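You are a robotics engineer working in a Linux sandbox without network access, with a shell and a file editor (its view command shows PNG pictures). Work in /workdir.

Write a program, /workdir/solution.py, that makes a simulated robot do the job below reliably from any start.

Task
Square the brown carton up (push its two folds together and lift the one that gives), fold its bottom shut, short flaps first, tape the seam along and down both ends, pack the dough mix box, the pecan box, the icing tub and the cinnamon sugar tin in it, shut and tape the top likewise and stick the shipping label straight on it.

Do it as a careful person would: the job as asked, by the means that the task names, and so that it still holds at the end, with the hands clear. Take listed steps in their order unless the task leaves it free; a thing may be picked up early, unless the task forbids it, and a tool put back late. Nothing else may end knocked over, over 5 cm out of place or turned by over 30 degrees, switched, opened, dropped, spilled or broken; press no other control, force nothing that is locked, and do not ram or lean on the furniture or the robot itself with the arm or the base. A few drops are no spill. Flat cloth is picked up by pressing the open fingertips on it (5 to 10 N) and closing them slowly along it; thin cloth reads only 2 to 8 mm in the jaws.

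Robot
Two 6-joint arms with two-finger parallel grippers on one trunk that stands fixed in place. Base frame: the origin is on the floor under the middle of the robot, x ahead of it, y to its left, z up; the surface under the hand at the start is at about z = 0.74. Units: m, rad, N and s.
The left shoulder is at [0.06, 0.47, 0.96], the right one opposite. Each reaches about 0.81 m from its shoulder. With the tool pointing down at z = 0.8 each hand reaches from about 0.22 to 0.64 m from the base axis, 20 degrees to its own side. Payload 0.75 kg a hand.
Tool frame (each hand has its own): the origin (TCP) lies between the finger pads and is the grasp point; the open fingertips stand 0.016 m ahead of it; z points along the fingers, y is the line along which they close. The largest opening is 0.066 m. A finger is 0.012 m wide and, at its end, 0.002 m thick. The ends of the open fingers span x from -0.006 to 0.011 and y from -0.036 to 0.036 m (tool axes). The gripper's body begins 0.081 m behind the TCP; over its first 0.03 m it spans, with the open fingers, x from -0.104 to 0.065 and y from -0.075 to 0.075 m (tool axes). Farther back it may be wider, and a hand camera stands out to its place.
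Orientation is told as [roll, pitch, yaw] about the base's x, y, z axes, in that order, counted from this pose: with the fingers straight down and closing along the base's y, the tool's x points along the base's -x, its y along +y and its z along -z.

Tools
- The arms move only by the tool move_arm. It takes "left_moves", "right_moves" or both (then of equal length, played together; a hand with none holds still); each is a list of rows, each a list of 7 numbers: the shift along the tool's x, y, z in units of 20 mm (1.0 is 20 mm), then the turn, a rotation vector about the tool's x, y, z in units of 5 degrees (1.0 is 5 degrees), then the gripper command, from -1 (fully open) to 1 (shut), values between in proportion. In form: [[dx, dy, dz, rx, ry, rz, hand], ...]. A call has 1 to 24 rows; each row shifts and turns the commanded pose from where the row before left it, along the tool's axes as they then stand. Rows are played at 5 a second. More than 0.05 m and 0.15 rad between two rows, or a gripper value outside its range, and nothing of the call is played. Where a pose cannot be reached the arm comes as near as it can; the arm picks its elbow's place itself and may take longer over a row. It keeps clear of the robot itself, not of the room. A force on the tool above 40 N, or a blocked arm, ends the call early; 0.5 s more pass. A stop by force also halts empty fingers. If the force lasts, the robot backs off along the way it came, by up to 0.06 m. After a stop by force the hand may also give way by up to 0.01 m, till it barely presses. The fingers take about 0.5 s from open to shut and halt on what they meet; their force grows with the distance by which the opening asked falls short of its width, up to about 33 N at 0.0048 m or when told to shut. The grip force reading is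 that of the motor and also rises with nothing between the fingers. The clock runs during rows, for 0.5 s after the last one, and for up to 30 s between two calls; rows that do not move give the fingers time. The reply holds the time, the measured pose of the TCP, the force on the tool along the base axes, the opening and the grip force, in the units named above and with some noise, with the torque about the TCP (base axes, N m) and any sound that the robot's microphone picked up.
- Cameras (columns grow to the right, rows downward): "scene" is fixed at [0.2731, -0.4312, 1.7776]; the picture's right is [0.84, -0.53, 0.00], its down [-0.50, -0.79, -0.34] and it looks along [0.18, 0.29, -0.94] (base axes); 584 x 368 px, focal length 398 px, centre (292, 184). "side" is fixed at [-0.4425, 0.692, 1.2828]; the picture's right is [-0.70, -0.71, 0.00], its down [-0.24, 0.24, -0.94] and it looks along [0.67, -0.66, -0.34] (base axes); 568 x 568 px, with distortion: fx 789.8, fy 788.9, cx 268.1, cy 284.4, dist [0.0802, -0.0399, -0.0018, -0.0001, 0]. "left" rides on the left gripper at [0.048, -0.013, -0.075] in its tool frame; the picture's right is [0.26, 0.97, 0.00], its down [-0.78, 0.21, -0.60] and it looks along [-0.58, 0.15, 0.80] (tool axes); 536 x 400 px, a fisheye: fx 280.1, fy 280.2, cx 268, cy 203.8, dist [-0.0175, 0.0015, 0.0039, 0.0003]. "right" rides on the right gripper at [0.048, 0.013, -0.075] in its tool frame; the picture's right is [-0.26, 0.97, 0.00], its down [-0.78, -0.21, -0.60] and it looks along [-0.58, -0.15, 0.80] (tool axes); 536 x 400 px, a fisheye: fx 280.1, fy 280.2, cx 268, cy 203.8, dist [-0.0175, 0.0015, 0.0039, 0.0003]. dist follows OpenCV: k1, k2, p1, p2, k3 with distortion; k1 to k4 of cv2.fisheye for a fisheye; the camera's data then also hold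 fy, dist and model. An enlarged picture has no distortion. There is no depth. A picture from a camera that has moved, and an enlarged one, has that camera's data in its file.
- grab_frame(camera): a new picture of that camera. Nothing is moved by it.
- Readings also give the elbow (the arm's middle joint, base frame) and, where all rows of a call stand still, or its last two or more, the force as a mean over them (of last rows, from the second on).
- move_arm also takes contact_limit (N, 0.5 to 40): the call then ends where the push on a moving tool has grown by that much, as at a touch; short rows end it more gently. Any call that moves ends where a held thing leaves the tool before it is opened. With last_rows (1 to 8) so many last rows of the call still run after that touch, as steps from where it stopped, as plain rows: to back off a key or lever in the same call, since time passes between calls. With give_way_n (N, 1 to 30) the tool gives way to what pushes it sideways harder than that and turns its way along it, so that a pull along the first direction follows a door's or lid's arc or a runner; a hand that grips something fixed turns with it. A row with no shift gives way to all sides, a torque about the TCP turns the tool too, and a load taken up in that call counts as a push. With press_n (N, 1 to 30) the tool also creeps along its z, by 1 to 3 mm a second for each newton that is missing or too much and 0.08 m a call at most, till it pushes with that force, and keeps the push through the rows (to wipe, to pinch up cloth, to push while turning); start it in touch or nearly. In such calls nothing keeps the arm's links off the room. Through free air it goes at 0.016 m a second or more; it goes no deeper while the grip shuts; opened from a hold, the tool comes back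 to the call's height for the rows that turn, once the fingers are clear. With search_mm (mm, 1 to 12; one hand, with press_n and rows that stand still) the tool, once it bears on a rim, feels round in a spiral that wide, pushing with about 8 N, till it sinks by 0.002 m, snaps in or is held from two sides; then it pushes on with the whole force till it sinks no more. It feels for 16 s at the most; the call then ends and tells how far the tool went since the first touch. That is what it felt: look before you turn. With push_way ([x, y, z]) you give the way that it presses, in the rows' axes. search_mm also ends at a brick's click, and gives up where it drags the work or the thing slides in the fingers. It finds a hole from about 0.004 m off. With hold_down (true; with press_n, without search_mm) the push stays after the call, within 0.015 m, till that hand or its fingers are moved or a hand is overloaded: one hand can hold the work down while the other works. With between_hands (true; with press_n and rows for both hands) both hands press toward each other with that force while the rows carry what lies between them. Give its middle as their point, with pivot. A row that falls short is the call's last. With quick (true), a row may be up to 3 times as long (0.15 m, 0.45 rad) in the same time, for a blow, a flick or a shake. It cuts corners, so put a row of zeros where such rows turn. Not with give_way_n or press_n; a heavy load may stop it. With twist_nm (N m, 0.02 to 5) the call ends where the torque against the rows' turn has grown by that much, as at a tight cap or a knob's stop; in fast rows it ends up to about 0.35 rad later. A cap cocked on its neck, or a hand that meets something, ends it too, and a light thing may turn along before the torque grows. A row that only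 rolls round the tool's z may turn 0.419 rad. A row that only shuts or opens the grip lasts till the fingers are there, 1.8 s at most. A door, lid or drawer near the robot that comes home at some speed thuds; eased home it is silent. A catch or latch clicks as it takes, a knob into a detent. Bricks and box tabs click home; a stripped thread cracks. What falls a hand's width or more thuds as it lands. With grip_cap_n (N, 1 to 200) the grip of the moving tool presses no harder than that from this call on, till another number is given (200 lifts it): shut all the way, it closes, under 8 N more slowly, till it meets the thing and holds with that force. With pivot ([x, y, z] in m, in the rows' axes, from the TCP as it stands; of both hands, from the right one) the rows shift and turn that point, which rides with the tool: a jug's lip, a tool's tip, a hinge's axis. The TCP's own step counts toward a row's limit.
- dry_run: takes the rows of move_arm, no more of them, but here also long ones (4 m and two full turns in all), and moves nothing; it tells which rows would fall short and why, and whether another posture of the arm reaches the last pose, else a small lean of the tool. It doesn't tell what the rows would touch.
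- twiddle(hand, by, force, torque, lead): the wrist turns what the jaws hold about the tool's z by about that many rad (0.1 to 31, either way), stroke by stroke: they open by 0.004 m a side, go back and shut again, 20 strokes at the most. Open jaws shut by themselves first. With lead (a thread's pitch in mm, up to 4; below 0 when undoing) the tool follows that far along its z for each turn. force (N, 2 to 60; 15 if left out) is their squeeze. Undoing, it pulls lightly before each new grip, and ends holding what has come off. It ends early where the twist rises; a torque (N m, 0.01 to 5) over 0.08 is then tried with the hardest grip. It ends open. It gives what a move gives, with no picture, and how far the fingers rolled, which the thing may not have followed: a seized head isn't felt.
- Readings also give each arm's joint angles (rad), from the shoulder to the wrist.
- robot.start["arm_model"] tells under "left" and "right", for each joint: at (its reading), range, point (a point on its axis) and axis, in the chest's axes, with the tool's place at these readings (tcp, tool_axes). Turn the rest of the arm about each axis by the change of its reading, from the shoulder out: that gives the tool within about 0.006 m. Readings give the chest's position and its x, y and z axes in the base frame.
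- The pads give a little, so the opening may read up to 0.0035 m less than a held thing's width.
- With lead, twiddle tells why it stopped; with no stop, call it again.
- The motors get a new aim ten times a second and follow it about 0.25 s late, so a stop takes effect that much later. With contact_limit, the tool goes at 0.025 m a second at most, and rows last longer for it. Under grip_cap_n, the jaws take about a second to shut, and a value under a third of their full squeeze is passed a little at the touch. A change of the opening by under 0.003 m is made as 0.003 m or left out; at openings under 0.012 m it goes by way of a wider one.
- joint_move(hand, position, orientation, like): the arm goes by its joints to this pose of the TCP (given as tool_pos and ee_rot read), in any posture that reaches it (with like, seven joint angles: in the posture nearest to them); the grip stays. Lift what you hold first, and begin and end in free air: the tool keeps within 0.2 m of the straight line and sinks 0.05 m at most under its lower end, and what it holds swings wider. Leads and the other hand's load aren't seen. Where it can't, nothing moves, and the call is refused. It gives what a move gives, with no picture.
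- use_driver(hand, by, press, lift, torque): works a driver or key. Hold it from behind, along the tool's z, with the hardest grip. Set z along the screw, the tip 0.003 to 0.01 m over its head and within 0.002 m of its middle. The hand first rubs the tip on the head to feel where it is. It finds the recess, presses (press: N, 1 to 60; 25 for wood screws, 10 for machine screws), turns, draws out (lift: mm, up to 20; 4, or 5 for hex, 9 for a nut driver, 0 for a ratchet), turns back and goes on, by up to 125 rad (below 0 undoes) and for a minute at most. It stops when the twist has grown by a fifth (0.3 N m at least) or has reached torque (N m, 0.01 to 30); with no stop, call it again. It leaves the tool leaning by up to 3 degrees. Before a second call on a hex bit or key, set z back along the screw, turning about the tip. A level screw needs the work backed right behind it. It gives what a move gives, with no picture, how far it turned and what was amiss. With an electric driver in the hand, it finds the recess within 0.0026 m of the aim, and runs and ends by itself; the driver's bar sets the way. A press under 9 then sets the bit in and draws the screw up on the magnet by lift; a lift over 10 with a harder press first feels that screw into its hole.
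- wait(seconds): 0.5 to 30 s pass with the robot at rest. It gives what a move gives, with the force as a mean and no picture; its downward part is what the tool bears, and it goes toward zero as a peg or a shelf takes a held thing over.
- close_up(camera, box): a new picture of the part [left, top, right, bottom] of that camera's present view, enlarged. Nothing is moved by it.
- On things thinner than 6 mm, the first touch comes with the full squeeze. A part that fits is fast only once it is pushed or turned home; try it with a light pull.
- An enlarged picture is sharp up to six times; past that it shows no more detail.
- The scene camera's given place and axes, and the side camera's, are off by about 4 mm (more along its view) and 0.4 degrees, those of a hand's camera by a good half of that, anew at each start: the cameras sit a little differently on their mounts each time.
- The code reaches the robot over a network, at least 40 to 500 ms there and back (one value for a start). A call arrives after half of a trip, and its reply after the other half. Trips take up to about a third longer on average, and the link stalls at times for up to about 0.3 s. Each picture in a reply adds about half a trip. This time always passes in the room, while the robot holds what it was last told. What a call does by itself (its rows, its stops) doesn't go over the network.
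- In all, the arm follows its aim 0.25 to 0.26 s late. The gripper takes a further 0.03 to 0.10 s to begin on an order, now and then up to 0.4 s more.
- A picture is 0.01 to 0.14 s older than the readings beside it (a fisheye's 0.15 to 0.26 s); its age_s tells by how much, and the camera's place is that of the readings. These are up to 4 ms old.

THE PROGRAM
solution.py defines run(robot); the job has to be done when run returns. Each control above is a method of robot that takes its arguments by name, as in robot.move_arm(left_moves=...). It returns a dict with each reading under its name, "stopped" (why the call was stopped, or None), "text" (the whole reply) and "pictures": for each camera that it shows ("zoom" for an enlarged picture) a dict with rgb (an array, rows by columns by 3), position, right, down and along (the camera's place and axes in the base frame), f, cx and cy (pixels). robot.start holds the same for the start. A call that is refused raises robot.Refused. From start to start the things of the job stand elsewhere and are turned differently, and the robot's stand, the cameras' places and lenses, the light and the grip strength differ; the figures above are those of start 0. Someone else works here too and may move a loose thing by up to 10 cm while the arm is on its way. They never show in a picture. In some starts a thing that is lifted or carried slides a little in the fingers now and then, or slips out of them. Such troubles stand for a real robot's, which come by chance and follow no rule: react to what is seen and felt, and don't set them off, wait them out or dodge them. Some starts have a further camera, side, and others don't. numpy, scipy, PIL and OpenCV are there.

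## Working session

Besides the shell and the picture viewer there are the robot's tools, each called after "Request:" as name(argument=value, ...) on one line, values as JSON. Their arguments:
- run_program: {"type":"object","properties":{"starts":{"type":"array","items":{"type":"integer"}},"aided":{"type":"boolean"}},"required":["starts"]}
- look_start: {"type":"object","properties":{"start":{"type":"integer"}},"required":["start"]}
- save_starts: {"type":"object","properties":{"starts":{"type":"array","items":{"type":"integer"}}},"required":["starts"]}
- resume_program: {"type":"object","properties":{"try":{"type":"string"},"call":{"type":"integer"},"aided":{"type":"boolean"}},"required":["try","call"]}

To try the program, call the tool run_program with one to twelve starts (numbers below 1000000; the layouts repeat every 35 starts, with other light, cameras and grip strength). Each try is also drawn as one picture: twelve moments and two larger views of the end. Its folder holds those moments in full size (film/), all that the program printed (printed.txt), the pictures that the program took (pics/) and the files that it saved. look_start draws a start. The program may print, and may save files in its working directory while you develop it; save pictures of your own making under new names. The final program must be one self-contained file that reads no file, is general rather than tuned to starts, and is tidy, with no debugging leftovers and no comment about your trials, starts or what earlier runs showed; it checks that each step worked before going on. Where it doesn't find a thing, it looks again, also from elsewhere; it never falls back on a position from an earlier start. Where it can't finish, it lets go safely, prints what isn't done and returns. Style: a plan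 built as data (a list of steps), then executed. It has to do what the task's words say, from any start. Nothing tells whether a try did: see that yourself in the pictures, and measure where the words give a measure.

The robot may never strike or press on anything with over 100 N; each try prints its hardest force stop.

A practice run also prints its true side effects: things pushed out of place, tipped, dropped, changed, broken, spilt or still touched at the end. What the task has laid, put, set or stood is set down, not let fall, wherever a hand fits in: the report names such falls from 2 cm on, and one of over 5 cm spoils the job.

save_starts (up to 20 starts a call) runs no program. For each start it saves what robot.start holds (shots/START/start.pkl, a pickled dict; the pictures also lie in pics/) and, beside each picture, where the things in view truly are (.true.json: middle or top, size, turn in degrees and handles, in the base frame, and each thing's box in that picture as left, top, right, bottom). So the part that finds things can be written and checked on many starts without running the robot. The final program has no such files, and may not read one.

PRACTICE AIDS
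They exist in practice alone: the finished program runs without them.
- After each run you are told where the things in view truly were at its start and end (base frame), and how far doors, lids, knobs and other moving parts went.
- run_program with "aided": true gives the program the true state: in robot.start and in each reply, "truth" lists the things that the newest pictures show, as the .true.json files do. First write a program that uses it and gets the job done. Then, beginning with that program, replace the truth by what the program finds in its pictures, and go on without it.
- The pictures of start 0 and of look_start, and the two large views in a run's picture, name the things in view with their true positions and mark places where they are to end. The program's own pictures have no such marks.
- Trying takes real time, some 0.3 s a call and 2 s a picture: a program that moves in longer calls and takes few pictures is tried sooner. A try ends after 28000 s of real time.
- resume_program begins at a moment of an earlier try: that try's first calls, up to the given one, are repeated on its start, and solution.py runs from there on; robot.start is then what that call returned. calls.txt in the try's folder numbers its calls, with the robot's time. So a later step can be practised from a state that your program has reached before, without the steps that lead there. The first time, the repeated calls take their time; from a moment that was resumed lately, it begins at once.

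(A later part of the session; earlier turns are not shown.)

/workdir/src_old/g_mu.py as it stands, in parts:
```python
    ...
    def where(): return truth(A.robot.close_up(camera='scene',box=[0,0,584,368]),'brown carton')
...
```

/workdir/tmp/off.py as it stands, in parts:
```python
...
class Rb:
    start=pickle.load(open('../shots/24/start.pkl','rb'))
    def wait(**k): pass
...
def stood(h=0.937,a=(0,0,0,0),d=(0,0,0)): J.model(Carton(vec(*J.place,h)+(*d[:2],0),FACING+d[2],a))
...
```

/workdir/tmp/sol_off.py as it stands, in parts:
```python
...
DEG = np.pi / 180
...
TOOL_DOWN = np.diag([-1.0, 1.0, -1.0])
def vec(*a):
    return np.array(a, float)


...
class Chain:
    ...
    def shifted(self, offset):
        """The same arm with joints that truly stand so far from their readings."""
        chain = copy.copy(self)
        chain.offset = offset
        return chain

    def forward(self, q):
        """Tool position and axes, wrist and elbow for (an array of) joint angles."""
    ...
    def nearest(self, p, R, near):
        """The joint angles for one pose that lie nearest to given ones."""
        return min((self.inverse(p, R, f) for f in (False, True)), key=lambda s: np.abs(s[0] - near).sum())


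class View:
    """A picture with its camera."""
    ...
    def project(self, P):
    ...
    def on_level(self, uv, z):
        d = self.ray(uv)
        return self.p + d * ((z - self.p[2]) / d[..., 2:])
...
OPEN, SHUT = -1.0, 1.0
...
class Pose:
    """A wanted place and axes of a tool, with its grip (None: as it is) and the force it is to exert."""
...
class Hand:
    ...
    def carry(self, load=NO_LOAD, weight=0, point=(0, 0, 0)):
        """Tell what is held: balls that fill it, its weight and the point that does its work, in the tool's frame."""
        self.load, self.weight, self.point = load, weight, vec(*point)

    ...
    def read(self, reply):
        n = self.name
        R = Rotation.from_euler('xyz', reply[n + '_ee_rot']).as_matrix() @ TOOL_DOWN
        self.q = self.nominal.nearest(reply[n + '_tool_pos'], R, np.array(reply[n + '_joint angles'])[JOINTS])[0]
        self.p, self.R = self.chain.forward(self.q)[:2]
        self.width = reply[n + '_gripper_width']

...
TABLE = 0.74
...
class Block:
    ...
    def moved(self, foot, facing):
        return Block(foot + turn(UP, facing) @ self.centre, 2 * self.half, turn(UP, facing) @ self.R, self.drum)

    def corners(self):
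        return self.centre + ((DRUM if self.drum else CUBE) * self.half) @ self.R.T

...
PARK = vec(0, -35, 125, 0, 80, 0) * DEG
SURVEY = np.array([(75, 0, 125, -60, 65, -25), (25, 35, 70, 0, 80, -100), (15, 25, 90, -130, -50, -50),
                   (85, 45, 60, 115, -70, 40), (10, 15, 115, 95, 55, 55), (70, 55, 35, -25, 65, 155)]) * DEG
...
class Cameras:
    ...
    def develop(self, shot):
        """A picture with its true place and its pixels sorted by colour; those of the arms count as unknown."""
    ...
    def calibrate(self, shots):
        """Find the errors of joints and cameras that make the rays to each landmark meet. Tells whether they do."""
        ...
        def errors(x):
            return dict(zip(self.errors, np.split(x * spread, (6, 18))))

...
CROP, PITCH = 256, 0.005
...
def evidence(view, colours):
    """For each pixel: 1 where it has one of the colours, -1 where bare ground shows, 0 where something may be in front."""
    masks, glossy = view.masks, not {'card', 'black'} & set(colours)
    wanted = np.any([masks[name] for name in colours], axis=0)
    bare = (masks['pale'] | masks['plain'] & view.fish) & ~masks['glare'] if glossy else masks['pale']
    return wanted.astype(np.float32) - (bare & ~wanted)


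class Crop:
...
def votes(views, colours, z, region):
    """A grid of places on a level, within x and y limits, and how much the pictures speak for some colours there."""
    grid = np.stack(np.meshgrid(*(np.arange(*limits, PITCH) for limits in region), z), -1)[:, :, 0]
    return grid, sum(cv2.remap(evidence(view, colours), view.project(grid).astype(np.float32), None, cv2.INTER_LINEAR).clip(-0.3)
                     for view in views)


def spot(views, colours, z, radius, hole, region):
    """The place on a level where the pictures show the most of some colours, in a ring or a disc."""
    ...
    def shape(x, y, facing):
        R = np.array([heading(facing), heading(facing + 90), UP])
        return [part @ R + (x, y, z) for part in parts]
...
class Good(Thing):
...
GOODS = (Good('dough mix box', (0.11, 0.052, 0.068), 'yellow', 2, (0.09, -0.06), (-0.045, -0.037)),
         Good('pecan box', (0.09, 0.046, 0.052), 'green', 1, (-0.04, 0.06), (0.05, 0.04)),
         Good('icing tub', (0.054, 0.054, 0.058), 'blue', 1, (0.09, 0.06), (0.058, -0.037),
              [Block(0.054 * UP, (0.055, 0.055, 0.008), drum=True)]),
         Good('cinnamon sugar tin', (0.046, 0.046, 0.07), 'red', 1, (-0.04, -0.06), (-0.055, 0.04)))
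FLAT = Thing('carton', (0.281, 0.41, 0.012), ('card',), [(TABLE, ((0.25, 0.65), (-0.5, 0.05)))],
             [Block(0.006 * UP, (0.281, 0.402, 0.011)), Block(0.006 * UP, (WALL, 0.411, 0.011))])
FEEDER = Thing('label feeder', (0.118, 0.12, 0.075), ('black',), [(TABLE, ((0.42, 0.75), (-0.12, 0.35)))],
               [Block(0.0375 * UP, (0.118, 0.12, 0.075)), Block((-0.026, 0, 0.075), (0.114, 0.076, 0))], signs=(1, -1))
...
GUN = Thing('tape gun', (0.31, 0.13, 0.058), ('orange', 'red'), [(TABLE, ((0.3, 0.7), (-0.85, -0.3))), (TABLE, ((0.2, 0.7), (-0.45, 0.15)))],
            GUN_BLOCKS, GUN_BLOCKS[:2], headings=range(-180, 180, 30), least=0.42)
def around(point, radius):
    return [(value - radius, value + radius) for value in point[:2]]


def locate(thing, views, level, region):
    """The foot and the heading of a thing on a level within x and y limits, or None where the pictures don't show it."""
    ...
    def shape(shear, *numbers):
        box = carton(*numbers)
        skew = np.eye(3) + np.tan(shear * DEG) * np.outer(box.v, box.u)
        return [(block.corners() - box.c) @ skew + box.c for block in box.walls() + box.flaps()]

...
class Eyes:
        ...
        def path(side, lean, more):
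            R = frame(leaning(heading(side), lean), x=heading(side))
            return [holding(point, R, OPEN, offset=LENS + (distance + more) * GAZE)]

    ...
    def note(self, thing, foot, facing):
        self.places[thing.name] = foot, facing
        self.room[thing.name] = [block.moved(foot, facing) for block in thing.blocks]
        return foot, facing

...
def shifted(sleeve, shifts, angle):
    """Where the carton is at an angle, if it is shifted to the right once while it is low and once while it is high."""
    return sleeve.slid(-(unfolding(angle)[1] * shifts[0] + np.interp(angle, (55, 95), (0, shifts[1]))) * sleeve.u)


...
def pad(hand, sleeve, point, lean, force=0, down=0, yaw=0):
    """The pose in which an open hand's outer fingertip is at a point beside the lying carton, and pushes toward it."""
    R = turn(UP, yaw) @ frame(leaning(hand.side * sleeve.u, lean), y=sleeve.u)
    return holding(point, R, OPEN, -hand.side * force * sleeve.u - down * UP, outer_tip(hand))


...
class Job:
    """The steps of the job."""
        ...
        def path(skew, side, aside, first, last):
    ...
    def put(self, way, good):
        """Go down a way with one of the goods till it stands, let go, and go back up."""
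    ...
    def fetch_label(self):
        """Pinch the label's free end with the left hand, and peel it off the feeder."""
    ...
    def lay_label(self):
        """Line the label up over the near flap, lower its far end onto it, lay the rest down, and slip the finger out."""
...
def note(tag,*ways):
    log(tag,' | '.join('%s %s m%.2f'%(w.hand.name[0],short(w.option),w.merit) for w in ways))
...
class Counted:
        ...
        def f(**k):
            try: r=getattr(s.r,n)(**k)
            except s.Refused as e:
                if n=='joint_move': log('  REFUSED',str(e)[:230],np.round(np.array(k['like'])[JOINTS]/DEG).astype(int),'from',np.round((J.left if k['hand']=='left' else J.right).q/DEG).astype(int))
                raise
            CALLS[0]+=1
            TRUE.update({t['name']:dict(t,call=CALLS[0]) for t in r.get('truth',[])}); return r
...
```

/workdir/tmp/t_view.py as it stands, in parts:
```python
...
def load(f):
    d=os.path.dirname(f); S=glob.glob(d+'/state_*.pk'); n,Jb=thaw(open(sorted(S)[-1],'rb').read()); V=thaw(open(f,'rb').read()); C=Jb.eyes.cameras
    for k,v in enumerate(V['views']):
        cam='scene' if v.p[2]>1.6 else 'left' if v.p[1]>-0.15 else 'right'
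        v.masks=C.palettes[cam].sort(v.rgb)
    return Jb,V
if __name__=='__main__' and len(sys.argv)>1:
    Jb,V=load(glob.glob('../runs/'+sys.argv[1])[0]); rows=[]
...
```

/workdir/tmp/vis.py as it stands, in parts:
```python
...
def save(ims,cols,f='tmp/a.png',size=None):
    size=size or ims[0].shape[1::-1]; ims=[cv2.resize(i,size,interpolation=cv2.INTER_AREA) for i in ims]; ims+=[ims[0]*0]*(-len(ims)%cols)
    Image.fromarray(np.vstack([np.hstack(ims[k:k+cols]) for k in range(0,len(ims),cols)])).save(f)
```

```bash
cd /workdir; cat > tmp/lab.txt <<'E'
for g in GOODS: J.room.pop(g.name,None)
rng=np.random.default_rng(s); f0=E.places[FEEDER.name]; bad=0; ms=[]
for rep in range(12):
    for h in J.arms.hands: h.chain=h.nominal.shifted(rng.normal(0,1,6)*vec(1,0.3,0.15,2.5,2,2)*DEG*1.3); h.carry(); put(h,Pose(*h.chain.forward(PARK)[:2],OPEN),PARK)
    E.note(FEEDER,f0[0]+(*rng.normal(0,0.006,2),0),f0[1]+rng.normal(0,2))
    stood(0.853,(90,90,90,90),(rng.uniform(-0.005,0.025),rng.uniform(-0.012,0.012),rng.uniform(-5,5))); J.seen=True; n=len(OUT)
    try: J.fetch_label(); J.lay_label(); ms.append(float(OUT[n].split(')')[-1])); OUT[n:]=[o for o in OUT[n:] if o[0]=='!']
    except Unfinished as e: bad+=1; OUT[n:]=OUT[n:n+2] if bad<2 else []
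OUT.insert(0,'%s bad %d min %.1f'%(round(f0[1]),bad,min(ms,default=0)))
E
W=600 WHY=1 SOL=sol_off.py timeout 550 python3 tmp/off.py "$(cat tmp/lab.txt)" | cut -c1-200 | sed 's/|[0-9]* lay_label.*//'
```

```text
0 0 bad 0 min 3.3 
1 -25 bad 0 min 3.5 
2 0 bad 0 min 3.9 
3 10 bad 0 min 3.8 
4 16 bad 0 min 3.6 
5 -25 bad 0 min 3.2 
6 0 bad 0 min 3.7 
7 -8 bad 0 min 3.6 
8 34 bad 0 min 2.6 
9 31 bad 0 min 3.2 
10 -1 bad 0 min 3.5 
11 0 bad 0 min 3.5 
12 15 bad 0 min 3.6 
13 3 bad 0 min 3.7 
14 -7 bad 0 min 3.8 
15 0 bad 0 min 3.6 
16 8 bad 0 min 3.3 
17 0 bad 0 min 3.8 
18 -26 bad 0 min 3.6 
19 -15 bad 0 min 3.3 
20 -9 bad 0 min 3.6 
21 5 bad 0 min 3.8 
22 -34 bad 0 min 3.2 
23 -16 bad 0 min 3.6 
24 -9 bad 0 min 3.7 
25 10 bad 0 min 3.7 
26 0 bad 0 min 3.8 
27 0 bad 0 min 2.7 
28 0 bad 0 min 3.8 
29 25 bad 0 min 3.5 
30 -5 bad 0 min 2.9 
31 4 bad 0 min 2.6 
32 9 bad 0 min 2.9 
33 0 bad 0 min 3.7 
34 -24 bad 0 min 3.7 
```

```bash
cd /workdir; cat tmp/t_surv.py; cat src/e1_lens.py; ls runs/133_start215/pics | head -40 | tr '\n' ' '; cat runs/133_start215/pics/$(ls runs/133_start215/pics | grep json | sed -n 8p) | head -c 700; head -30 runs/133_start215/calls.txt | tr '\n' ';'
```

```text
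import os,glob,sys,json,re
os.chdir('/workdir/tmp'); exec(open(sys.argv[1]).read())
L=[]
def log(*a): L.append(a[-1])
_fit=fit
def fit(*a,**k):
    r=_fit(*a,**k); L.append('%.2f/%.2f'%r[1:3]); return r
def log(*a): pass
for d in sorted(glob.glob('../runs/12[789]_*')):
    if not os.path.exists(d+'/cal.pkl'): continue
    n,Jb=thaw(open(d+'/state_01.pk','rb').read()); C=Jb.eyes.cameras; shots=unplain(pickle.load(open(d+'/cal.pkl','rb'))['shots'])
    views=[C.develop(s) for s in shots]; o=[]
    for g in GOODS[1:]:
        r=locate(g,views,*g.grounds[0]); o.append('%s %s %s'%(g.name[:3],r and '%.1f'%(1000*np.linalg.norm(r[0]-Jb.eyes.places[g.name][0])),L[-1]))
    print(d[8:],*o)


PARK = vec(0, -35, 125, 0, 80, 0) * DEG
SURVEY = np.array([(75, 0, 125, -60, 65, -25), (25, 35, 70, 0, 80, -100), (15, 25, 90, -130, -50, -50),
                   (85, 45, 60, 115, -70, 40), (10, 15, 115, 95, 55, 55), (70, 55, 35, -25, 65, 155)]) * DEG
ARM_SPREAD = np.r_[vec(1.2, 0.3, 0.2, 2.5, 2.5, 2.5) * DEG, [0.002] * 3, [0.003] * 3]
SCENE_SPREAD = np.r_[[0.004] * 3, [0.005] * 3]


def landmarks(view):
    """Marks in a picture that is laid flat on the table: their places there, their rays in the camera, their looks."""
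    origin, pitch = vec(0.15, -0.7, TABLE + 0.02), 0.001
    grid = origin + pitch * np.stack(np.meshgrid(np.arange(900), np.arange(1300), 0), -1)[:, :, 0]
    uv = view.project(grid).astype(np.float32)
    grey = cv2.cvtColor(view.rgb, cv2.COLOR_RGB2GRAY)
    lit = cv2.erode(cv2.dilate((grey > 70).astype(np.uint8), np.ones((7, 7))), np.ones((13, 13)), borderValue=0)
    usable = cv2.remap(lit, uv, None, cv2.INTER_NEAREST)
    usable &= np.linalg.norm(grid - view.p, axis=-1) < 2.4 * (view.p[2] - origin[2])
    flat, sift = cv2.remap(grey, uv, None, cv2.INTER_CUBIC), cv2.SIFT_create(1500, 3, 0.02, enable_precise_upscale=True)
    marks = [cv2.KeyPoint(*k.pt, k.size, 0, k.response, k.octave)
             for k in {k.pt: k for k in sift.detect(flat, usable) if k.size < 14}.values()]
    if len(marks) < 3:
        return None
    marks, looks = sift.compute(flat, marks)
    places = origin + pitch * np.array([(*k.pt, 0) for k in marks])
    rays = (places - view.p) @ view.R
    return places, rays / np.linalg.norm(rays, axis=1, keepdims=True), np.sqrt(looks / looks.sum(1, keepdims=True))


def alike(a, b):
    """The numbers of the landmarks that two pictures share."""
    unlike = 2 - 2 * a[2] @ b[2].T
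    unlike[cdist(a[0], b[0]) > 0.15] = 4
    best, two = unlike.argmin(1), np.partition(unlike, 1, axis=1)[:, :2]
    sure = np.flatnonzero((two[:, 0] < np.minimum(0.5 * two[:, 1], 0.12)) & (unlike.argmin(0)[best] == np.arange(len(best))))
    return sure, best[sure]


class Cameras:
    """Pictures with the true places of their cameras."""

    def __init__(self, arms):
        self.arms, self.robot = arms, arms.robot
        self.hands = {hand.name: hand for hand in arms.hands}
        self.errors = {'scene': np.zeros(6), 'left': np.zeros(12), 'right': np.zeros(12)}
        self.scene, self.palettes = View(self.robot.start['pictures']['scene']), {}

    def true(self, camera, view, q, error):
        """A view put where it truly was; a hand's error holds six joint offsets and then its camera's shift and turn."""
        if camera == 'scene':
            return view.placed(view.p + error[:3], rotmat(error[3:]) @ view.R)
        chain = self.hands[camera].nominal
        p, R, _, _ = chain.forward(np.array([q, q + error[:6]]))
        return view.placed(p[1] + R[1] @ ((view.p - p[0]) @ R[0] + error[6:9]), R[1] @ rotmat(error[9:]) @ R[0].T @ view.R)

    def shoot(self, camera, point=None, radius=None):
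        """A picture as it is told, with the posture that it was taken in; the scene's can be enlarged round a point."""
        if camera != 'scene':
            self.arms.wait(0.5)
            return camera, View(self.robot.grab_frame(camera=camera)['pictures'][camera]), self.hands[camera].q
        if point is None:
            return camera, View(self.robot.grab_frame(camera=camera)['pictures'][camera]), None
        size = vec(*self.scene.rgb.shape[1::-1])
        half = np.minimum(radius * self.scene.f / np.linalg.norm(point - self.scene.p), size / 2)
        middle = np.clip(self.scene.project(point), half, size - half)
        box = [float(v) for v in (*(middle - half), *(middle + half))]
        return camera, View(self.robot.close_up(camera=camera, box=box)['pictures']['zoom']), None

    def develop(self, shot):
        """A picture with its true place and its pixels sorted by colour; those of the arms count as unknown."""
        camera = shot[0]
        view = self.true(*shot, self.errors[camera])
        view.masks = self.palettes[camera].sort(view.rgb)
        if camera != 'scene':
            for name in ('black', 'plain'):
                view.masks[name] &= ~self.palettes[camera].blind
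        return view

    def look(self, camera, point=None, radius=None):
        return self.develop(self.shoot(camera, point, radius))

    def calibrate(self, shots):
        """Find the errors of joints and cameras that make the rays to each landmark meet. Tells whether they do."""
        marks = [landmarks(view) for _, view, _ in shots]
        links = []
        for i, j in itertools.combinations([k for k, found in enumerate(marks) if found], 2):
            a, b = alike(marks[i], marks[j])
            if shots[j][0] != 'scene':
                links += [(i, j, *marks[i][1][m], *marks[j][1][n]) for m, n in list(zip(a, b))[::1 + len(a) // 80]]
        if len(links) < 200:
            return False
        links = np.array(links)
        i, j = links[:, :2].T.astype(int)
        spread = np.r_[SCENE_SPREAD, ARM_SPREAD, ARM_SPREAD]

        def errors(x):
            return dict(zip(self.errors, np.split(x * spread, (6, 18))))

        def misses(x):
            error = errors(x)
            views = [self.true(*shot, error[shot[0]]) for shot in shots]
            p, R = np.array([view.p for view in views]), np.array([view.R for view in views])
            a, b = np.einsum('nij,nj->ni', R[i], links[:, 2:5]), np.einsum('nij,nj->ni', R[j], links[:, 5:])
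            na, nb = np.cross(p[j] - p[i], a), np.cross(p[j] - p[i], b)
            return (na * b).sum(1) / np.sqrt((na ** 2 + nb ** 2).sum(1) + 1e-12)

        x = np.zeros(len(spread))
        for scale in (0.05, 0.03, 0.02, 0.01, 0.005, 0.003, 0.002, 0.002, 0.002, 0.002):
            miss = misses(x)
            slopes = np.array([(misses(x + 1e-4 * e) - miss) / 1e-4 for e in np.eye(len(x))])
            weighted = slopes * (scale / (scale ** 2 + miss ** 2)) ** 2
            x -= np.linalg.solve(weighted @ slopes.T + np.eye(len(x)), weighted @ miss + x)
        self.errors = errors(x)
        self.palettes = {name: Palette([view for camera, view, _ in shots if camera == name]) for name in self.errors}
        for name, hand in self.hands.items():
            hand.chain = hand.nominal.shifted(self.errors[name][:6])
            hand.read(self.arms.reply)
            hand.goal = Pose(*hand.chain.forward(hand.goal_q)[:2], hand.goal.grip)
        met = np.abs(misses(x)) < 0.004
        log('calib',len(links),met.mean(),np.median(np.abs(misses(x)))*280)
        return met.mean() > 0.6
000_left.json 000_left.png 000_right.json 000_right.png 000_scene.json 000_scene.png 000_side.json 000_side.png 007_zoom.json 007_zoom.png 008_zoom.json 008_zoom.png 009_zoom.json 009_zoom.png 014_left.json 014_left.png 020_left.json 020_left.png 029_left.json 029_left.png 035_left.json 035_left.png 042_left.json 042_left.png 049_left.json 049_left.png 059_right.json 059_right.png 065_right.json 065_right.png 074_right.json 074_right.png 080_right.json 080_right.png 086_right.json 086_right.png 094_right.json 094_right.png 1001_left.json 1001_left.png {"position": [0.248, 0.2325, 1.0334], "right": [0.5768, -0.5114, 0.637], "down": [-0.659, -0.752, -0.007], "along": [0.4826, -0.4157, -0.7708],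 "f": 280.1, "cx": 268.0, "cy": 203.8, "fy": 280.2, "dist": [-0.0175, 0.0015, 0.0039, 0.0003], "model": "fisheye", "age_s": 0.192}1 1.3 s joint_move;2 2.8 s joint_move;3 4.2 s joint_move;4 5.8 s joint_move;5 7.4 s joint_move;6 7.7 s close_up;7 8.3 s close_up;8 8.8 s close_up;9 10.8 s joint_move;10 12.6 s joint_move;11 13.9 s wait;12 14.3 s grab_frame;13 15.9 s joint_move;14 17.3 s joint_move;15 18.8 s joint_move;16 20.1 s wait;17 20.5 s grab_frame;18 22.2 s joint_move;19 24.0 s joint_move;20 25.8 s joint_move;21 27.4 s joint_move;22 29.1 s joint_move;23 30.5 s wait;24 30.8 s grab_frame;25 33.6 s joint_move;26 36.3 s joint_move;27 38.9 s joint_move;28 40.3 s wait;29 40.6 s grab_frame;30 42.7 s joint_move;
```

```bash
cd /workdir; cat src/e2_fit.py
```

```text
# The limits of each colour's hue and depth, and how much bright light washes it out.
HUES = {'card': (-72, -42, 0.18, 0.56, 0), 'orange': (-68, -32, 0.56, 3, 0), 'yellow': (-110, -70, 0.45, 3, 0),
        'red': (-32, 15, 0.35, 3, 1), 'green': (-175, -122, 0.22, 3, 2), 'blue': (122, 168, 0.38, 3, 2)}
CROP, PITCH = 256, 0.005


class Palette:
    """Sorts the pixels of one camera by colour, measured against the grey of the table."""

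    def __init__(self, views):
        rgb = np.concatenate([view.rgb[::3, ::3].reshape(-1, 3) for view in views])
        rgb = rgb[(rgb[:, 1] > np.median(rgb[:, 1])) & (rgb.max(1) < 250)]
        self.grey = np.zeros(2)
        for near in (0.2, 0.12, 0.06):
            tint = self.tint(rgb)
            neutral = np.linalg.norm(tint, axis=-1) < near
            self.grey += np.median(tint[neutral], axis=0)
        self.level = np.median(rgb[neutral, 1])
        brightest = np.max([view.rgb.max(-1) for view in views], axis=0)
        self.blind = cv2.dilate((brightest < 0.6 * self.level).astype(np.uint8), np.ones((9, 9))) > 0

    def tint(self, rgb):
        logs = np.log(rgb + 8.0)
        return logs[..., ::2] - logs[..., 1:2] - self.grey

    def sort(self, rgb):
        rgb = cv2.GaussianBlur(rgb.astype(np.float32), (0, 0), 0.7)
        tint, light = self.tint(rgb), rgb.max(-1) / self.level
        hue, depth = np.arctan2(tint[..., 1], tint[..., 0]) / DEG, np.linalg.norm(tint, axis=-1)
        masks = {name: (hue > first) & (hue < last) & (depth * light.clip(1) ** wash > low) & (depth < high) & (light > 0.17)
                 for name, (first, last, low, high, wash) in HUES.items()}
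        plain = ~np.any(list(masks.values()), axis=0)
        masks.update(card=masks['card'] & (light > 0.42), pale=plain & (light > 0.68), black=plain & (light < 0.5),
                     plain=plain, glare=(rgb.max(-1) > 232) | (light > 1.15) & (depth > 0.12))
        return masks


def evidence(view, colours):
    """For each pixel: 1 where it has one of the colours, -1 where bare ground shows, 0 where something may be in front."""
    masks, glossy = view.masks, not {'card', 'black'} & set(colours)
    wanted = np.any([masks[name] for name in colours], axis=0)
    bare = (masks['pale'] | masks['plain'] & view.fish) & ~masks['glare'] if glossy else masks['pale']
    return wanted.astype(np.float32) - (bare & ~wanted)


class Crop:
    """The evidence of one picture round a point, as a pinhole camera that is aimed there would see it."""

    def __init__(self, view, values, point, radius):
        self.p, self.R = view.p, frame(point - view.p, x=view.R[:, 0])
        self.f = CROP / 2 * np.linalg.norm(point - view.p) / radius
        xy = (np.stack(np.meshgrid(*[np.arange(CROP)] * 2), -1) - CROP / 2) / self.f
        uv = view.project(self.p + np.dstack([xy, np.ones((CROP, CROP))]) @ self.R.T).astype(np.float32)
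        self.values = cv2.remap(values, uv, None, cv2.INTER_LINEAR)
        self.ground = view.on_level(uv, TABLE)

    def cover(self, parts, signs=()):
        """The pixels that convex parts cover, each with the sign of the last part there (1 unless given)."""
        mask = np.zeros((CROP, CROP), np.float32)
        seen = (np.concatenate(parts) - self.p) @ self.R
        uv = (16 * (seen[:, :2] / np.maximum(seen[:, 2:], 0.02) * self.f + CROP / 2)).astype(np.int32)
        first = 0
        for part, sign in itertools.zip_longest(parts, signs, fillvalue=1):
            cv2.fillConvexPoly(mask, cv2.convexHull(uv[first:first + len(part)]), sign, shift=4)
            first += len(part)
        return mask


def fit(crops, shape, guesses, steps, signs=(), pull=0):
    """The numbers for which a shape covers the most evidence, and three shares that tell how well it does.

    These are what the best picture bears out, what all of them gainsay, and the evidence that the shape leaves out.
    A pull keeps numbers that the pictures don't tell at the first guess.
    """
    def merit(x):
        parts = shape(*x)
        return sum(np.vdot(crop.cover(parts, signs), crop.values) for crop in crops) - np.sum(pull * np.abs(x - guesses[0]))

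    def climb(x, scales):
        best = merit(x)
        for scale in scales:
            for _ in range(12):
                before = best
                for step in scale * np.vstack([np.diag(steps), -np.diag(steps)]):
                    tried = merit(x + step)
                    if tried > best:
                        x, best = x + step, tried
                if best == before:
                    break
        return x

    x = climb(max((climb(vec(*guess), (1, 0.5, 0.25)) for guess in guesses), key=merit), (0.12, 0.06, 0.03))
    covers = [crop.cover(shape(*x), signs) for crop in crops]
    covered = [(crop.values * cover)[cover != 0] for crop, cover in zip(crops, covers)]
    every = np.concatenate(covered)
    return (x, max((part > 0.5).sum() / max(1, len(part)) for part in covered), (every < -0.5).sum() / max(1, np.abs(every).sum()),
            1 - (every > 0.5).sum() / max(1, sum((crop.values > 0.5).sum() for crop in crops)))


def votes(views, colours, z, region):
    """A grid of places on a level, within x and y limits, and how much the pictures speak for some colours there."""
    grid = np.stack(np.meshgrid(*(np.arange(*limits, PITCH) for limits in region), z), -1)[:, :, 0]
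    return grid, sum(cv2.remap(evidence(view, colours), view.project(grid).astype(np.float32), None, cv2.INTER_LINEAR).clip(-0.3)
                     for view in views)


def spot(views, colours, z, radius, hole, region):
    """The place on a level where the pictures show the most of some colours, in a ring or a disc."""
    grid, counts = votes(views, colours, z, [(low - radius, high + radius) for low, high in region])
    n = int(radius / PITCH)
    r = PITCH * np.hypot(*np.mgrid[-n:n + 1, -n:n + 1])
    score = cv2.filter2D(counts, -1, np.where(r < hole, -3.0, r < radius))[n:-n, n:-n]
    return grid[n:-n, n:-n].reshape(-1, 3)[cv2.GaussianBlur(score, (0, 0), 1 + n / 4).argmax()]


def laid(blocks, z):
    """The shape of a rigid thing on a level: its parts for a place and a heading."""
    parts = [block.corners() for block in blocks]

    def shape(x, y, facing):
        R = np.array([heading(facing), heading(facing + 90), UP])
        return [part @ R + (x, y, z) for part in parts]
    return shape
```

```bash
cd /workdir; cat > tmp/t_rep.py <<'E'
# replays the survey of a run from its pictures:  python3 tmp/t_rep.py RUNDIR...
import os,glob,sys,json,pickle
from PIL import Image
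dirs=[os.path.abspath(d) for d in sys.argv[1:]]
os.chdir('/workdir/tmp'); exec(open('sol_off.py').read())
def log(*a): print(*a)
class Rb: start=pickle.load(open('../shots/24/start.pkl','rb'))
def pic(f): return View(dict(json.load(open(f[:-3]+'json')),rgb=np.array(Image.open(f).convert('RGB'))))
def replay(d):
    global J
    fs=sorted(glob.glob(d+'/pics/*.png'),key=lambda f:int(os.path.basename(f).split('_')[0])); fs=[f for f in fs if '/000_' not in f][:16]
    shots=[('scene',pic(f),None) for f in fs[:3]]+[(n,pic(f),q) for n,f,q in zip(['left']*6+['right']*7,fs[3:],[*SURVEY,*SURVEY,PARK])]
    J=Job(Rb); C=J.eyes.cameras; C.calibrate(shots); return [C.develop(s) for s in shots]
if __name__=='__main__':
  for d in dirs:
    views=replay(d); print(d, {k:np.round(v[:6]/DEG,1) for k,v in J.eyes.cameras.errors.items() if k!='scene'})
    grid, pale = votes(views, ('pale', 'card'), TABLE, ((0.15, 0.45), (-0.6, 0.4))); print('edge',grid[0, 3 + np.argmax(pale.mean(0)[6:] - pale.mean(0)[:-6]), 0])
    for th in (FLAT,GUN,FEEDER,*GOODS): print(th.name,locate(th,views,*th.grounds[0]))
E
python3 tmp/t_rep.py runs/133_start215
```

```text
calib 3341 0.9389404369949117 0.10604827370097968
/workdir/runs/133_start215 {'left': array([-0.3, -0.1,  0.2,  0.6,  1. ,  2. ]), 'right': array([-0.4, -0.1,  0.3,  1.4,  0.4, -1.6])}
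edge 0.27500000000000013
carton (array([ 0.4818, -0.2079,  0.74  ]), np.float64(-11.6))
tape gun (array([ 0.5013, -0.5655,  0.74  ]), np.float64(1.2))
label feeder (array([0.5913, 0.1642, 0.74  ]), np.float64(-23.8))
dough mix box (array([0.4301, 0.2249, 0.745 ]), np.float64(-91.6))
pecan box (array([0.3306, 0.138 , 0.745 ]), np.float64(-92.5))
icing tub (array([0.3415, 0.2575, 0.745 ]), np.float64(0.0))
cinnamon sugar tin (array([0.4202, 0.1114, 0.745 ]), np.float64(0.0))
```

```bash
cd /workdir; sed -n 905,946p runs/133_start215/calls.txt | awk '{printf "%s %s; ",$1,$4}'; ls runs/133_start215/pics | grep png | sort -n | tail -24 | tr '\n' ' '
```

```text
905 joint_move; 906 joint_move; 907 joint_move; 908 wait; 909 grab_frame; 910 close_up; 911 joint_move; 912 joint_move; 913 wait; 914 grab_frame; 915 close_up; 916 joint_move; 917 joint_move; 918 joint_move; 919 joint_move; 920 wait; 921 grab_frame; 922 close_up; 923 joint_move; 924 wait; 925 grab_frame; 926 close_up; 927 move_arm; 928 move_arm; 929 move_arm; 930 joint_move; 931 joint_move; 932 joint_move; 933 close_up; 934 joint_move; 935 joint_move; 936 wait; 937 grab_frame; 938 joint_move; 939 wait; 940 grab_frame; 941 joint_move; 942 move_arm; 943 move_arm; 944 move_arm; 945 joint_move; 946 joint_move; 955_zoom.png 959_zoom.png 964_left.png 967_right.png 973_left.png 974_zoom.png 978_left.png 979_zoom.png 985_left.png 986_zoom.png 989_left.png 990_zoom.png 997_zoom.png 1001_left.png 1004_right.png 1013_zoom.png 1017_left.png 1020_right.png 1028_zoom.png 1032_left.png 1035_right.png 1043_zoom.png 1047_left.png 1050_right.png 
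```

```bash
cd /workdir; cat > tmp/t_x.py <<'E'
import sys; sys.argv=['x']; __name__='m'
exec(open('/workdir/tmp/t_rep.py').read())
d='/workdir/runs/133_start215'; views=replay(d); C=J.eyes.cameras
def hand_view(f,n):
    v=pic(f); M=View(Rb.start['pictures'][n]); h=C.hands[n]; p0,R0=h.nominal.forward(h.nominal.nearest(Rb.start[n+'_tool_pos'],TOOL_DOWN,PARK)[0])[:2]
    R=v.R@M.R.T@R0; p=v.p-R@(R0.T@(M.p-p0)); return C.develop((n,v,h.nominal.nearest(p,R,PARK)[0]))
foot=vec(0.5913,0.1642,0.74); ims=[]
for a,b in ((973,974),(978,979),(985,986),(989,990)):
    vs=[hand_view(d+'/pics/%d_left.png'%a,'left'),C.develop(('scene',pic(d+'/pics/%d_zoom.png'%b),None))]
    r=locate(FEEDER,vs,TABLE,around(foot,0.12)); print(r)
    if r: foot=r[0]
    row=[]
    for v in vs:
        e=evidence(v,FEEDER.colours); im=v.rgb.copy(); im[e>0]=(im[e>0]*0.5+(0,120,0)); im[e<0]=im[e<0]*0.6+(90,0,0)
        if r:
            for b in FEEDER.blocks: cv2.polylines(im,[cv2.convexHull(v.project(b.moved(*r).corners()).astype(np.int32))],True,(255,255,0),1)
        row.append(cv2.resize(im,(int(im.shape[1]*300/im.shape[0]),300)))
    ims.append(np.hstack(row)[:,:700] if np.hstack(row).shape[1]>=700 else np.pad(np.hstack(row),((0,0),(0,700-np.hstack(row).shape[1]),(0,0))))
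Image.fromarray(np.vstack([np.hstack(ims[:2]),np.hstack(ims[2:])])).save('/workdir/tmp/a.png')
E
python3 tmp/t_x.py
```

```text
calib 3341 0.9389404369949117 0.10604827370097968
   label feeder [ 0.5231  0.3005 27.5   ] 0.47 0.35
(array([0.5231, 0.3005, 0.74  ]), np.float64(27.5))
   label feeder [  0.3907   0.2601 -90.2   ] 0.58 0.21
(array([0.3907, 0.2601, 0.74  ]), np.float64(-90.2))
   label feeder [   0.223     0.2135 -119.4   ] 0.56 0.30
(array([0.223 , 0.2135, 0.74  ]), np.float64(-119.4))
(array([0.3215, 0.3093, 0.74  ]), np.float64(67.5))
```

View /workdir/tmp/a.png

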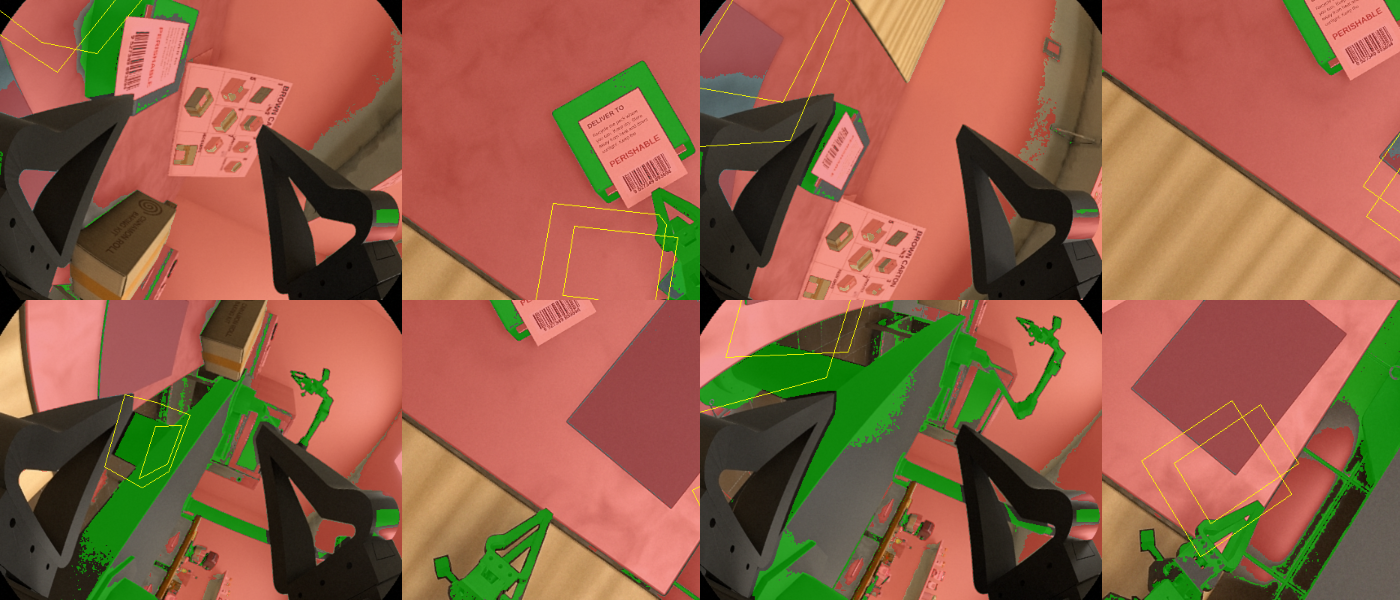

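```bash
cd /workdir; cat > tmp/t_x2.py <<'E'
import sys; sys.argv=['x']; __name__='m'
exec(open('/workdir/tmp/t_rep.py').read())
d='/workdir/runs/133_start215'
for k in (974,979,986,990):
    v=pic(d+'/pics/%d_zoom.png'%k); print(v.on_level(vec(*v.rgb.shape[1::-1])/2,TABLE), v.rgb.shape)
views=replay(d); print(J.eyes.cameras.errors['scene'])
for th in (FEEDER,):
    print(spot(views, th.colours, TABLE + 0.8 * th.size[2], 0.58 * th.size[:2].min(), 0.032, th.grounds[0][1]))
    grid,c=votes(views, th.colours, TABLE+0.06, ((0.35,0.82),(-0.19,0.42)))
    n=int(0.58*0.118/PITCH); r = PITCH * np.hypot(*np.mgrid[-n:n + 1, -n:n + 1]); score = cv2.GaussianBlur(cv2.filter2D(c, -1, np.where(r < 0.032, -3.0, r < 0.0684)),(0,0),1+n/4)
    nm=lambda a:(255*(a-a.min())/np.ptp(a)).astype(np.uint8)
    Image.fromarray(cv2.resize(np.hstack([nm(c),nm(score)]),None,fx=4,fy=4)).save('/workdir/tmp/a.png')
    print(score.max(), score[int((0.3+0.19)/PITCH),int((0.52-0.35)/PITCH)])
E
python3 tmp/t_x2.py; ls runs/133_start215/pics | grep png | sort -n | sed -n 15,32p | tr '\n' ' '; sed -n 60,100p runs/133_start215/calls.txt | awk '{printf "%s %s; ",$1,$4}'
```

```text
[0.5927 0.1639 0.74  ] (368, 584, 3)
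[0.5245 0.3004 0.74  ] (368, 584, 3)
[0.3908 0.2596 0.74  ] (368, 584, 3)
[0.238  0.2021 0.74  ] (368, 584, 3)
calib 3341 0.9389404369949117 0.10604827370097968
[-0.002   0.0004 -0.0076  0.0014  0.0079 -0.0036]
[0.5766 0.1716 0.8   ]
589.6144 -7.16884
065_right.png 074_right.png 080_right.png 086_right.png 094_right.png 101_right.png 106_left.png 107_zoom.png 134_left.png 135_zoom.png 159_left.png 160_zoom.png 184_left.png 185_zoom.png 214_zoom.png 218_left.png 221_right.png 226_zoom.png 60 grab_frame; 61 joint_move; 62 joint_move; 63 joint_move; 64 wait; 65 grab_frame; 66 joint_move; 67 joint_move; 68 joint_move; 69 wait; 70 grab_frame; 71 joint_move; 72 joint_move; 73 joint_move; 74 joint_move; 75 wait; 76 grab_frame; 77 joint_move; 78 joint_move; 79 joint_move; 80 joint_move; 81 wait; 82 grab_frame; 83 joint_move; 84 joint_move; 85 wait; 86 grab_frame; 87 close_up; 88 joint_move; 89 move_arm; 90 move_arm; 91 move_arm; 92 move_arm; 93 joint_move; 94 joint_move; 95 joint_move; 96 move_arm; 97 move_arm; 98 move_arm; 99 move_arm; 100 move_arm; 
```

View /workdir/tmp/a.png

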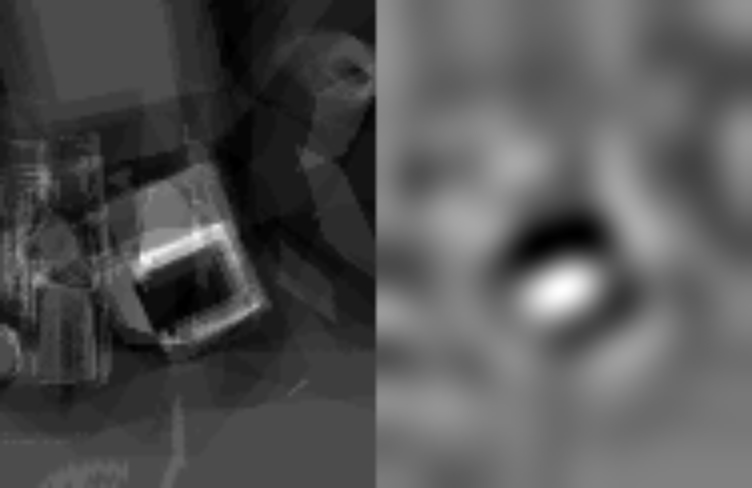

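```bash
cd /workdir; grep -hE "^   (label feeder|tape gun|dough|pecan|icing|cinnamon|carton) " runs/12[4-9]*/log.txt runs/13*/log.txt | sed 's/\[.*\]//' | sort | uniq -c | awk '{$1=$1};1' | tr '\n' ';' | cut -c1-2500; echo; grep -h MOVED runs/12[4-9]*/log.txt runs/13*/log.txt | sed 's/  */ /g' | head -30
```

```text
1 cinnamon sugar tin 0.51 0.10;1 cinnamon sugar tin 0.59 0.02;1 cinnamon sugar tin 0.69 0.25;1 dough mix box 0.58 0.03;1 dough mix box 0.59 0.09;1 dough mix box 0.59 0.10;1 dough mix box 0.60 0.09;1 dough mix box 0.69 0.26;22 icing tub 0.00 0.00;1 icing tub 0.09 0.87;3 icing tub 0.09 0.88;1 icing tub 0.09 0.89;1 icing tub 0.10 0.86;1 icing tub 0.10 0.87;1 icing tub 0.11 0.86;1 icing tub 0.34 0.70;4 icing tub 0.36 0.69;1 icing tub 0.43 0.24;1 icing tub 0.46 0.42;1 icing tub 0.46 0.47;1 icing tub 0.48 0.45;1 icing tub 0.48 0.52;1 icing tub 0.49 0.08;1 icing tub 0.49 0.16;1 icing tub 0.49 0.44;1 icing tub 0.49 0.51;1 icing tub 0.50 0.45;1 icing tub 0.50 0.51;1 icing tub 0.50 0.53;1 icing tub 0.51 0.49;1 icing tub 0.53 0.14;1 icing tub 0.53 0.43;1 icing tub 0.53 0.64;1 icing tub 0.54 0.63;1 icing tub 0.56 0.41;1 icing tub 0.56 0.63;1 icing tub 0.59 0.04;1 icing tub 0.81 0.40;3 icing tub 0.81 0.49;1 icing tub 0.82 0.49;1 icing tub 0.83 0.26;1 pecan box 0.00 0.00;1 pecan box 0.33 0.48;1 pecan box 0.46 0.10;1 pecan box 0.49 0.19;1 pecan box 0.56 0.09;1 pecan box 0.56 0.19;1 pecan box 0.58 0.21;1 pecan box 0.60 0.32;2 pecan box 0.82 0.25;9 tape gun 0.00 0.00;2 tape gun 0.00 1.00;1 tape gun 0.00 1.06;1 tape gun 0.02 0.37;1 tape gun 0.04 0.18;1 tape gun 0.04 0.19;2 tape gun 0.07 0.61;1 tape gun 0.08 0.65;1 tape gun 0.11 0.64;1 tape gun 0.14 0.06;1 tape gun 0.14 0.23;1 tape gun 0.14 0.60;1 tape gun 0.14 0.73;1 tape gun 0.17 0.78;1 tape gun 0.18 0.51;1 tape gun 0.19 0.46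;1 tape gun 0.19 0.48;1 tape gun 0.20 0.52;1 tape gun 0.20 0.54;1 tape gun 0.21 0.66;1 tape gun 0.23 0.54;1 tape gun 0.23 0.55;1 tape gun 0.23 0.76;1 tape gun 0.30 0.65;1 tape gun 0.36 0.20;1 tape gun 0.39 0.12;1 tape gun 0.40 0.15;1 tape gun 0.43 0.11;1 tape gun 0.44 0.09;1 tape gun 0.44 0.50;1 tape gun 0.45 0.48;2 tape gun 0.50 0.08;1 tape gun 0.51 0.07;1 tape gun 0.52 0.07;1 tape gun 0.52 0.08;2 tape gun 0.52 0.09;1 tape gun 0.53 0.09;1 tape gun 0.53 0.10;2 tape gun 0.54 0.09;1 tape gun 0.55 0.10;3 tape gun 0.56 0.06;1 tape gun 0.59 0.08;1 tape gun 0.60 0.12;

 MOVED tape gun [-0.0959 -0.2107 0. ]
 MOVED tape gun [0.0488 0.0181 0. ]
 MOVED tape gun [ 0.0032 -0.0197 0. ]
 MOVED tape gun [0.0017 0.0049 0. ]
 MOVED tape gun [-0.005 0.0024 0. ]
 MOVED dough mix box [-0.0009 0.005 0. ]
 MOVED tape gun [-0.004 0.0072 0. ]
 MOVED dough mix box [-0.0001 0.0078 0. ]
 MOVED cinnamon sugar tin [ 0.0026 -0.0036 0. ]
 MOVED tape gun [-0.0157 -0.019 0. ]
 MOVED tape gun [-0.004 0.002 0. ]
 MOVED dough mix box [-0.0005 0.005 0. ]
 MOVED pecan box [-0.0001 0.0048 0. ]
 MOVED cinnamon sugar tin [-0.0031 0.006 0. ]
 MOVED cinnamon sugar tin [ 0.0023 -0.0036 0. ]
 MOVED dough mix box [-0.0017 -0.0038 0. ]
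 MOVED tape gun [-0.0019 0.0036 0. ]
 MOVED tape gun [-0.0061 0.0043 0. ]
```

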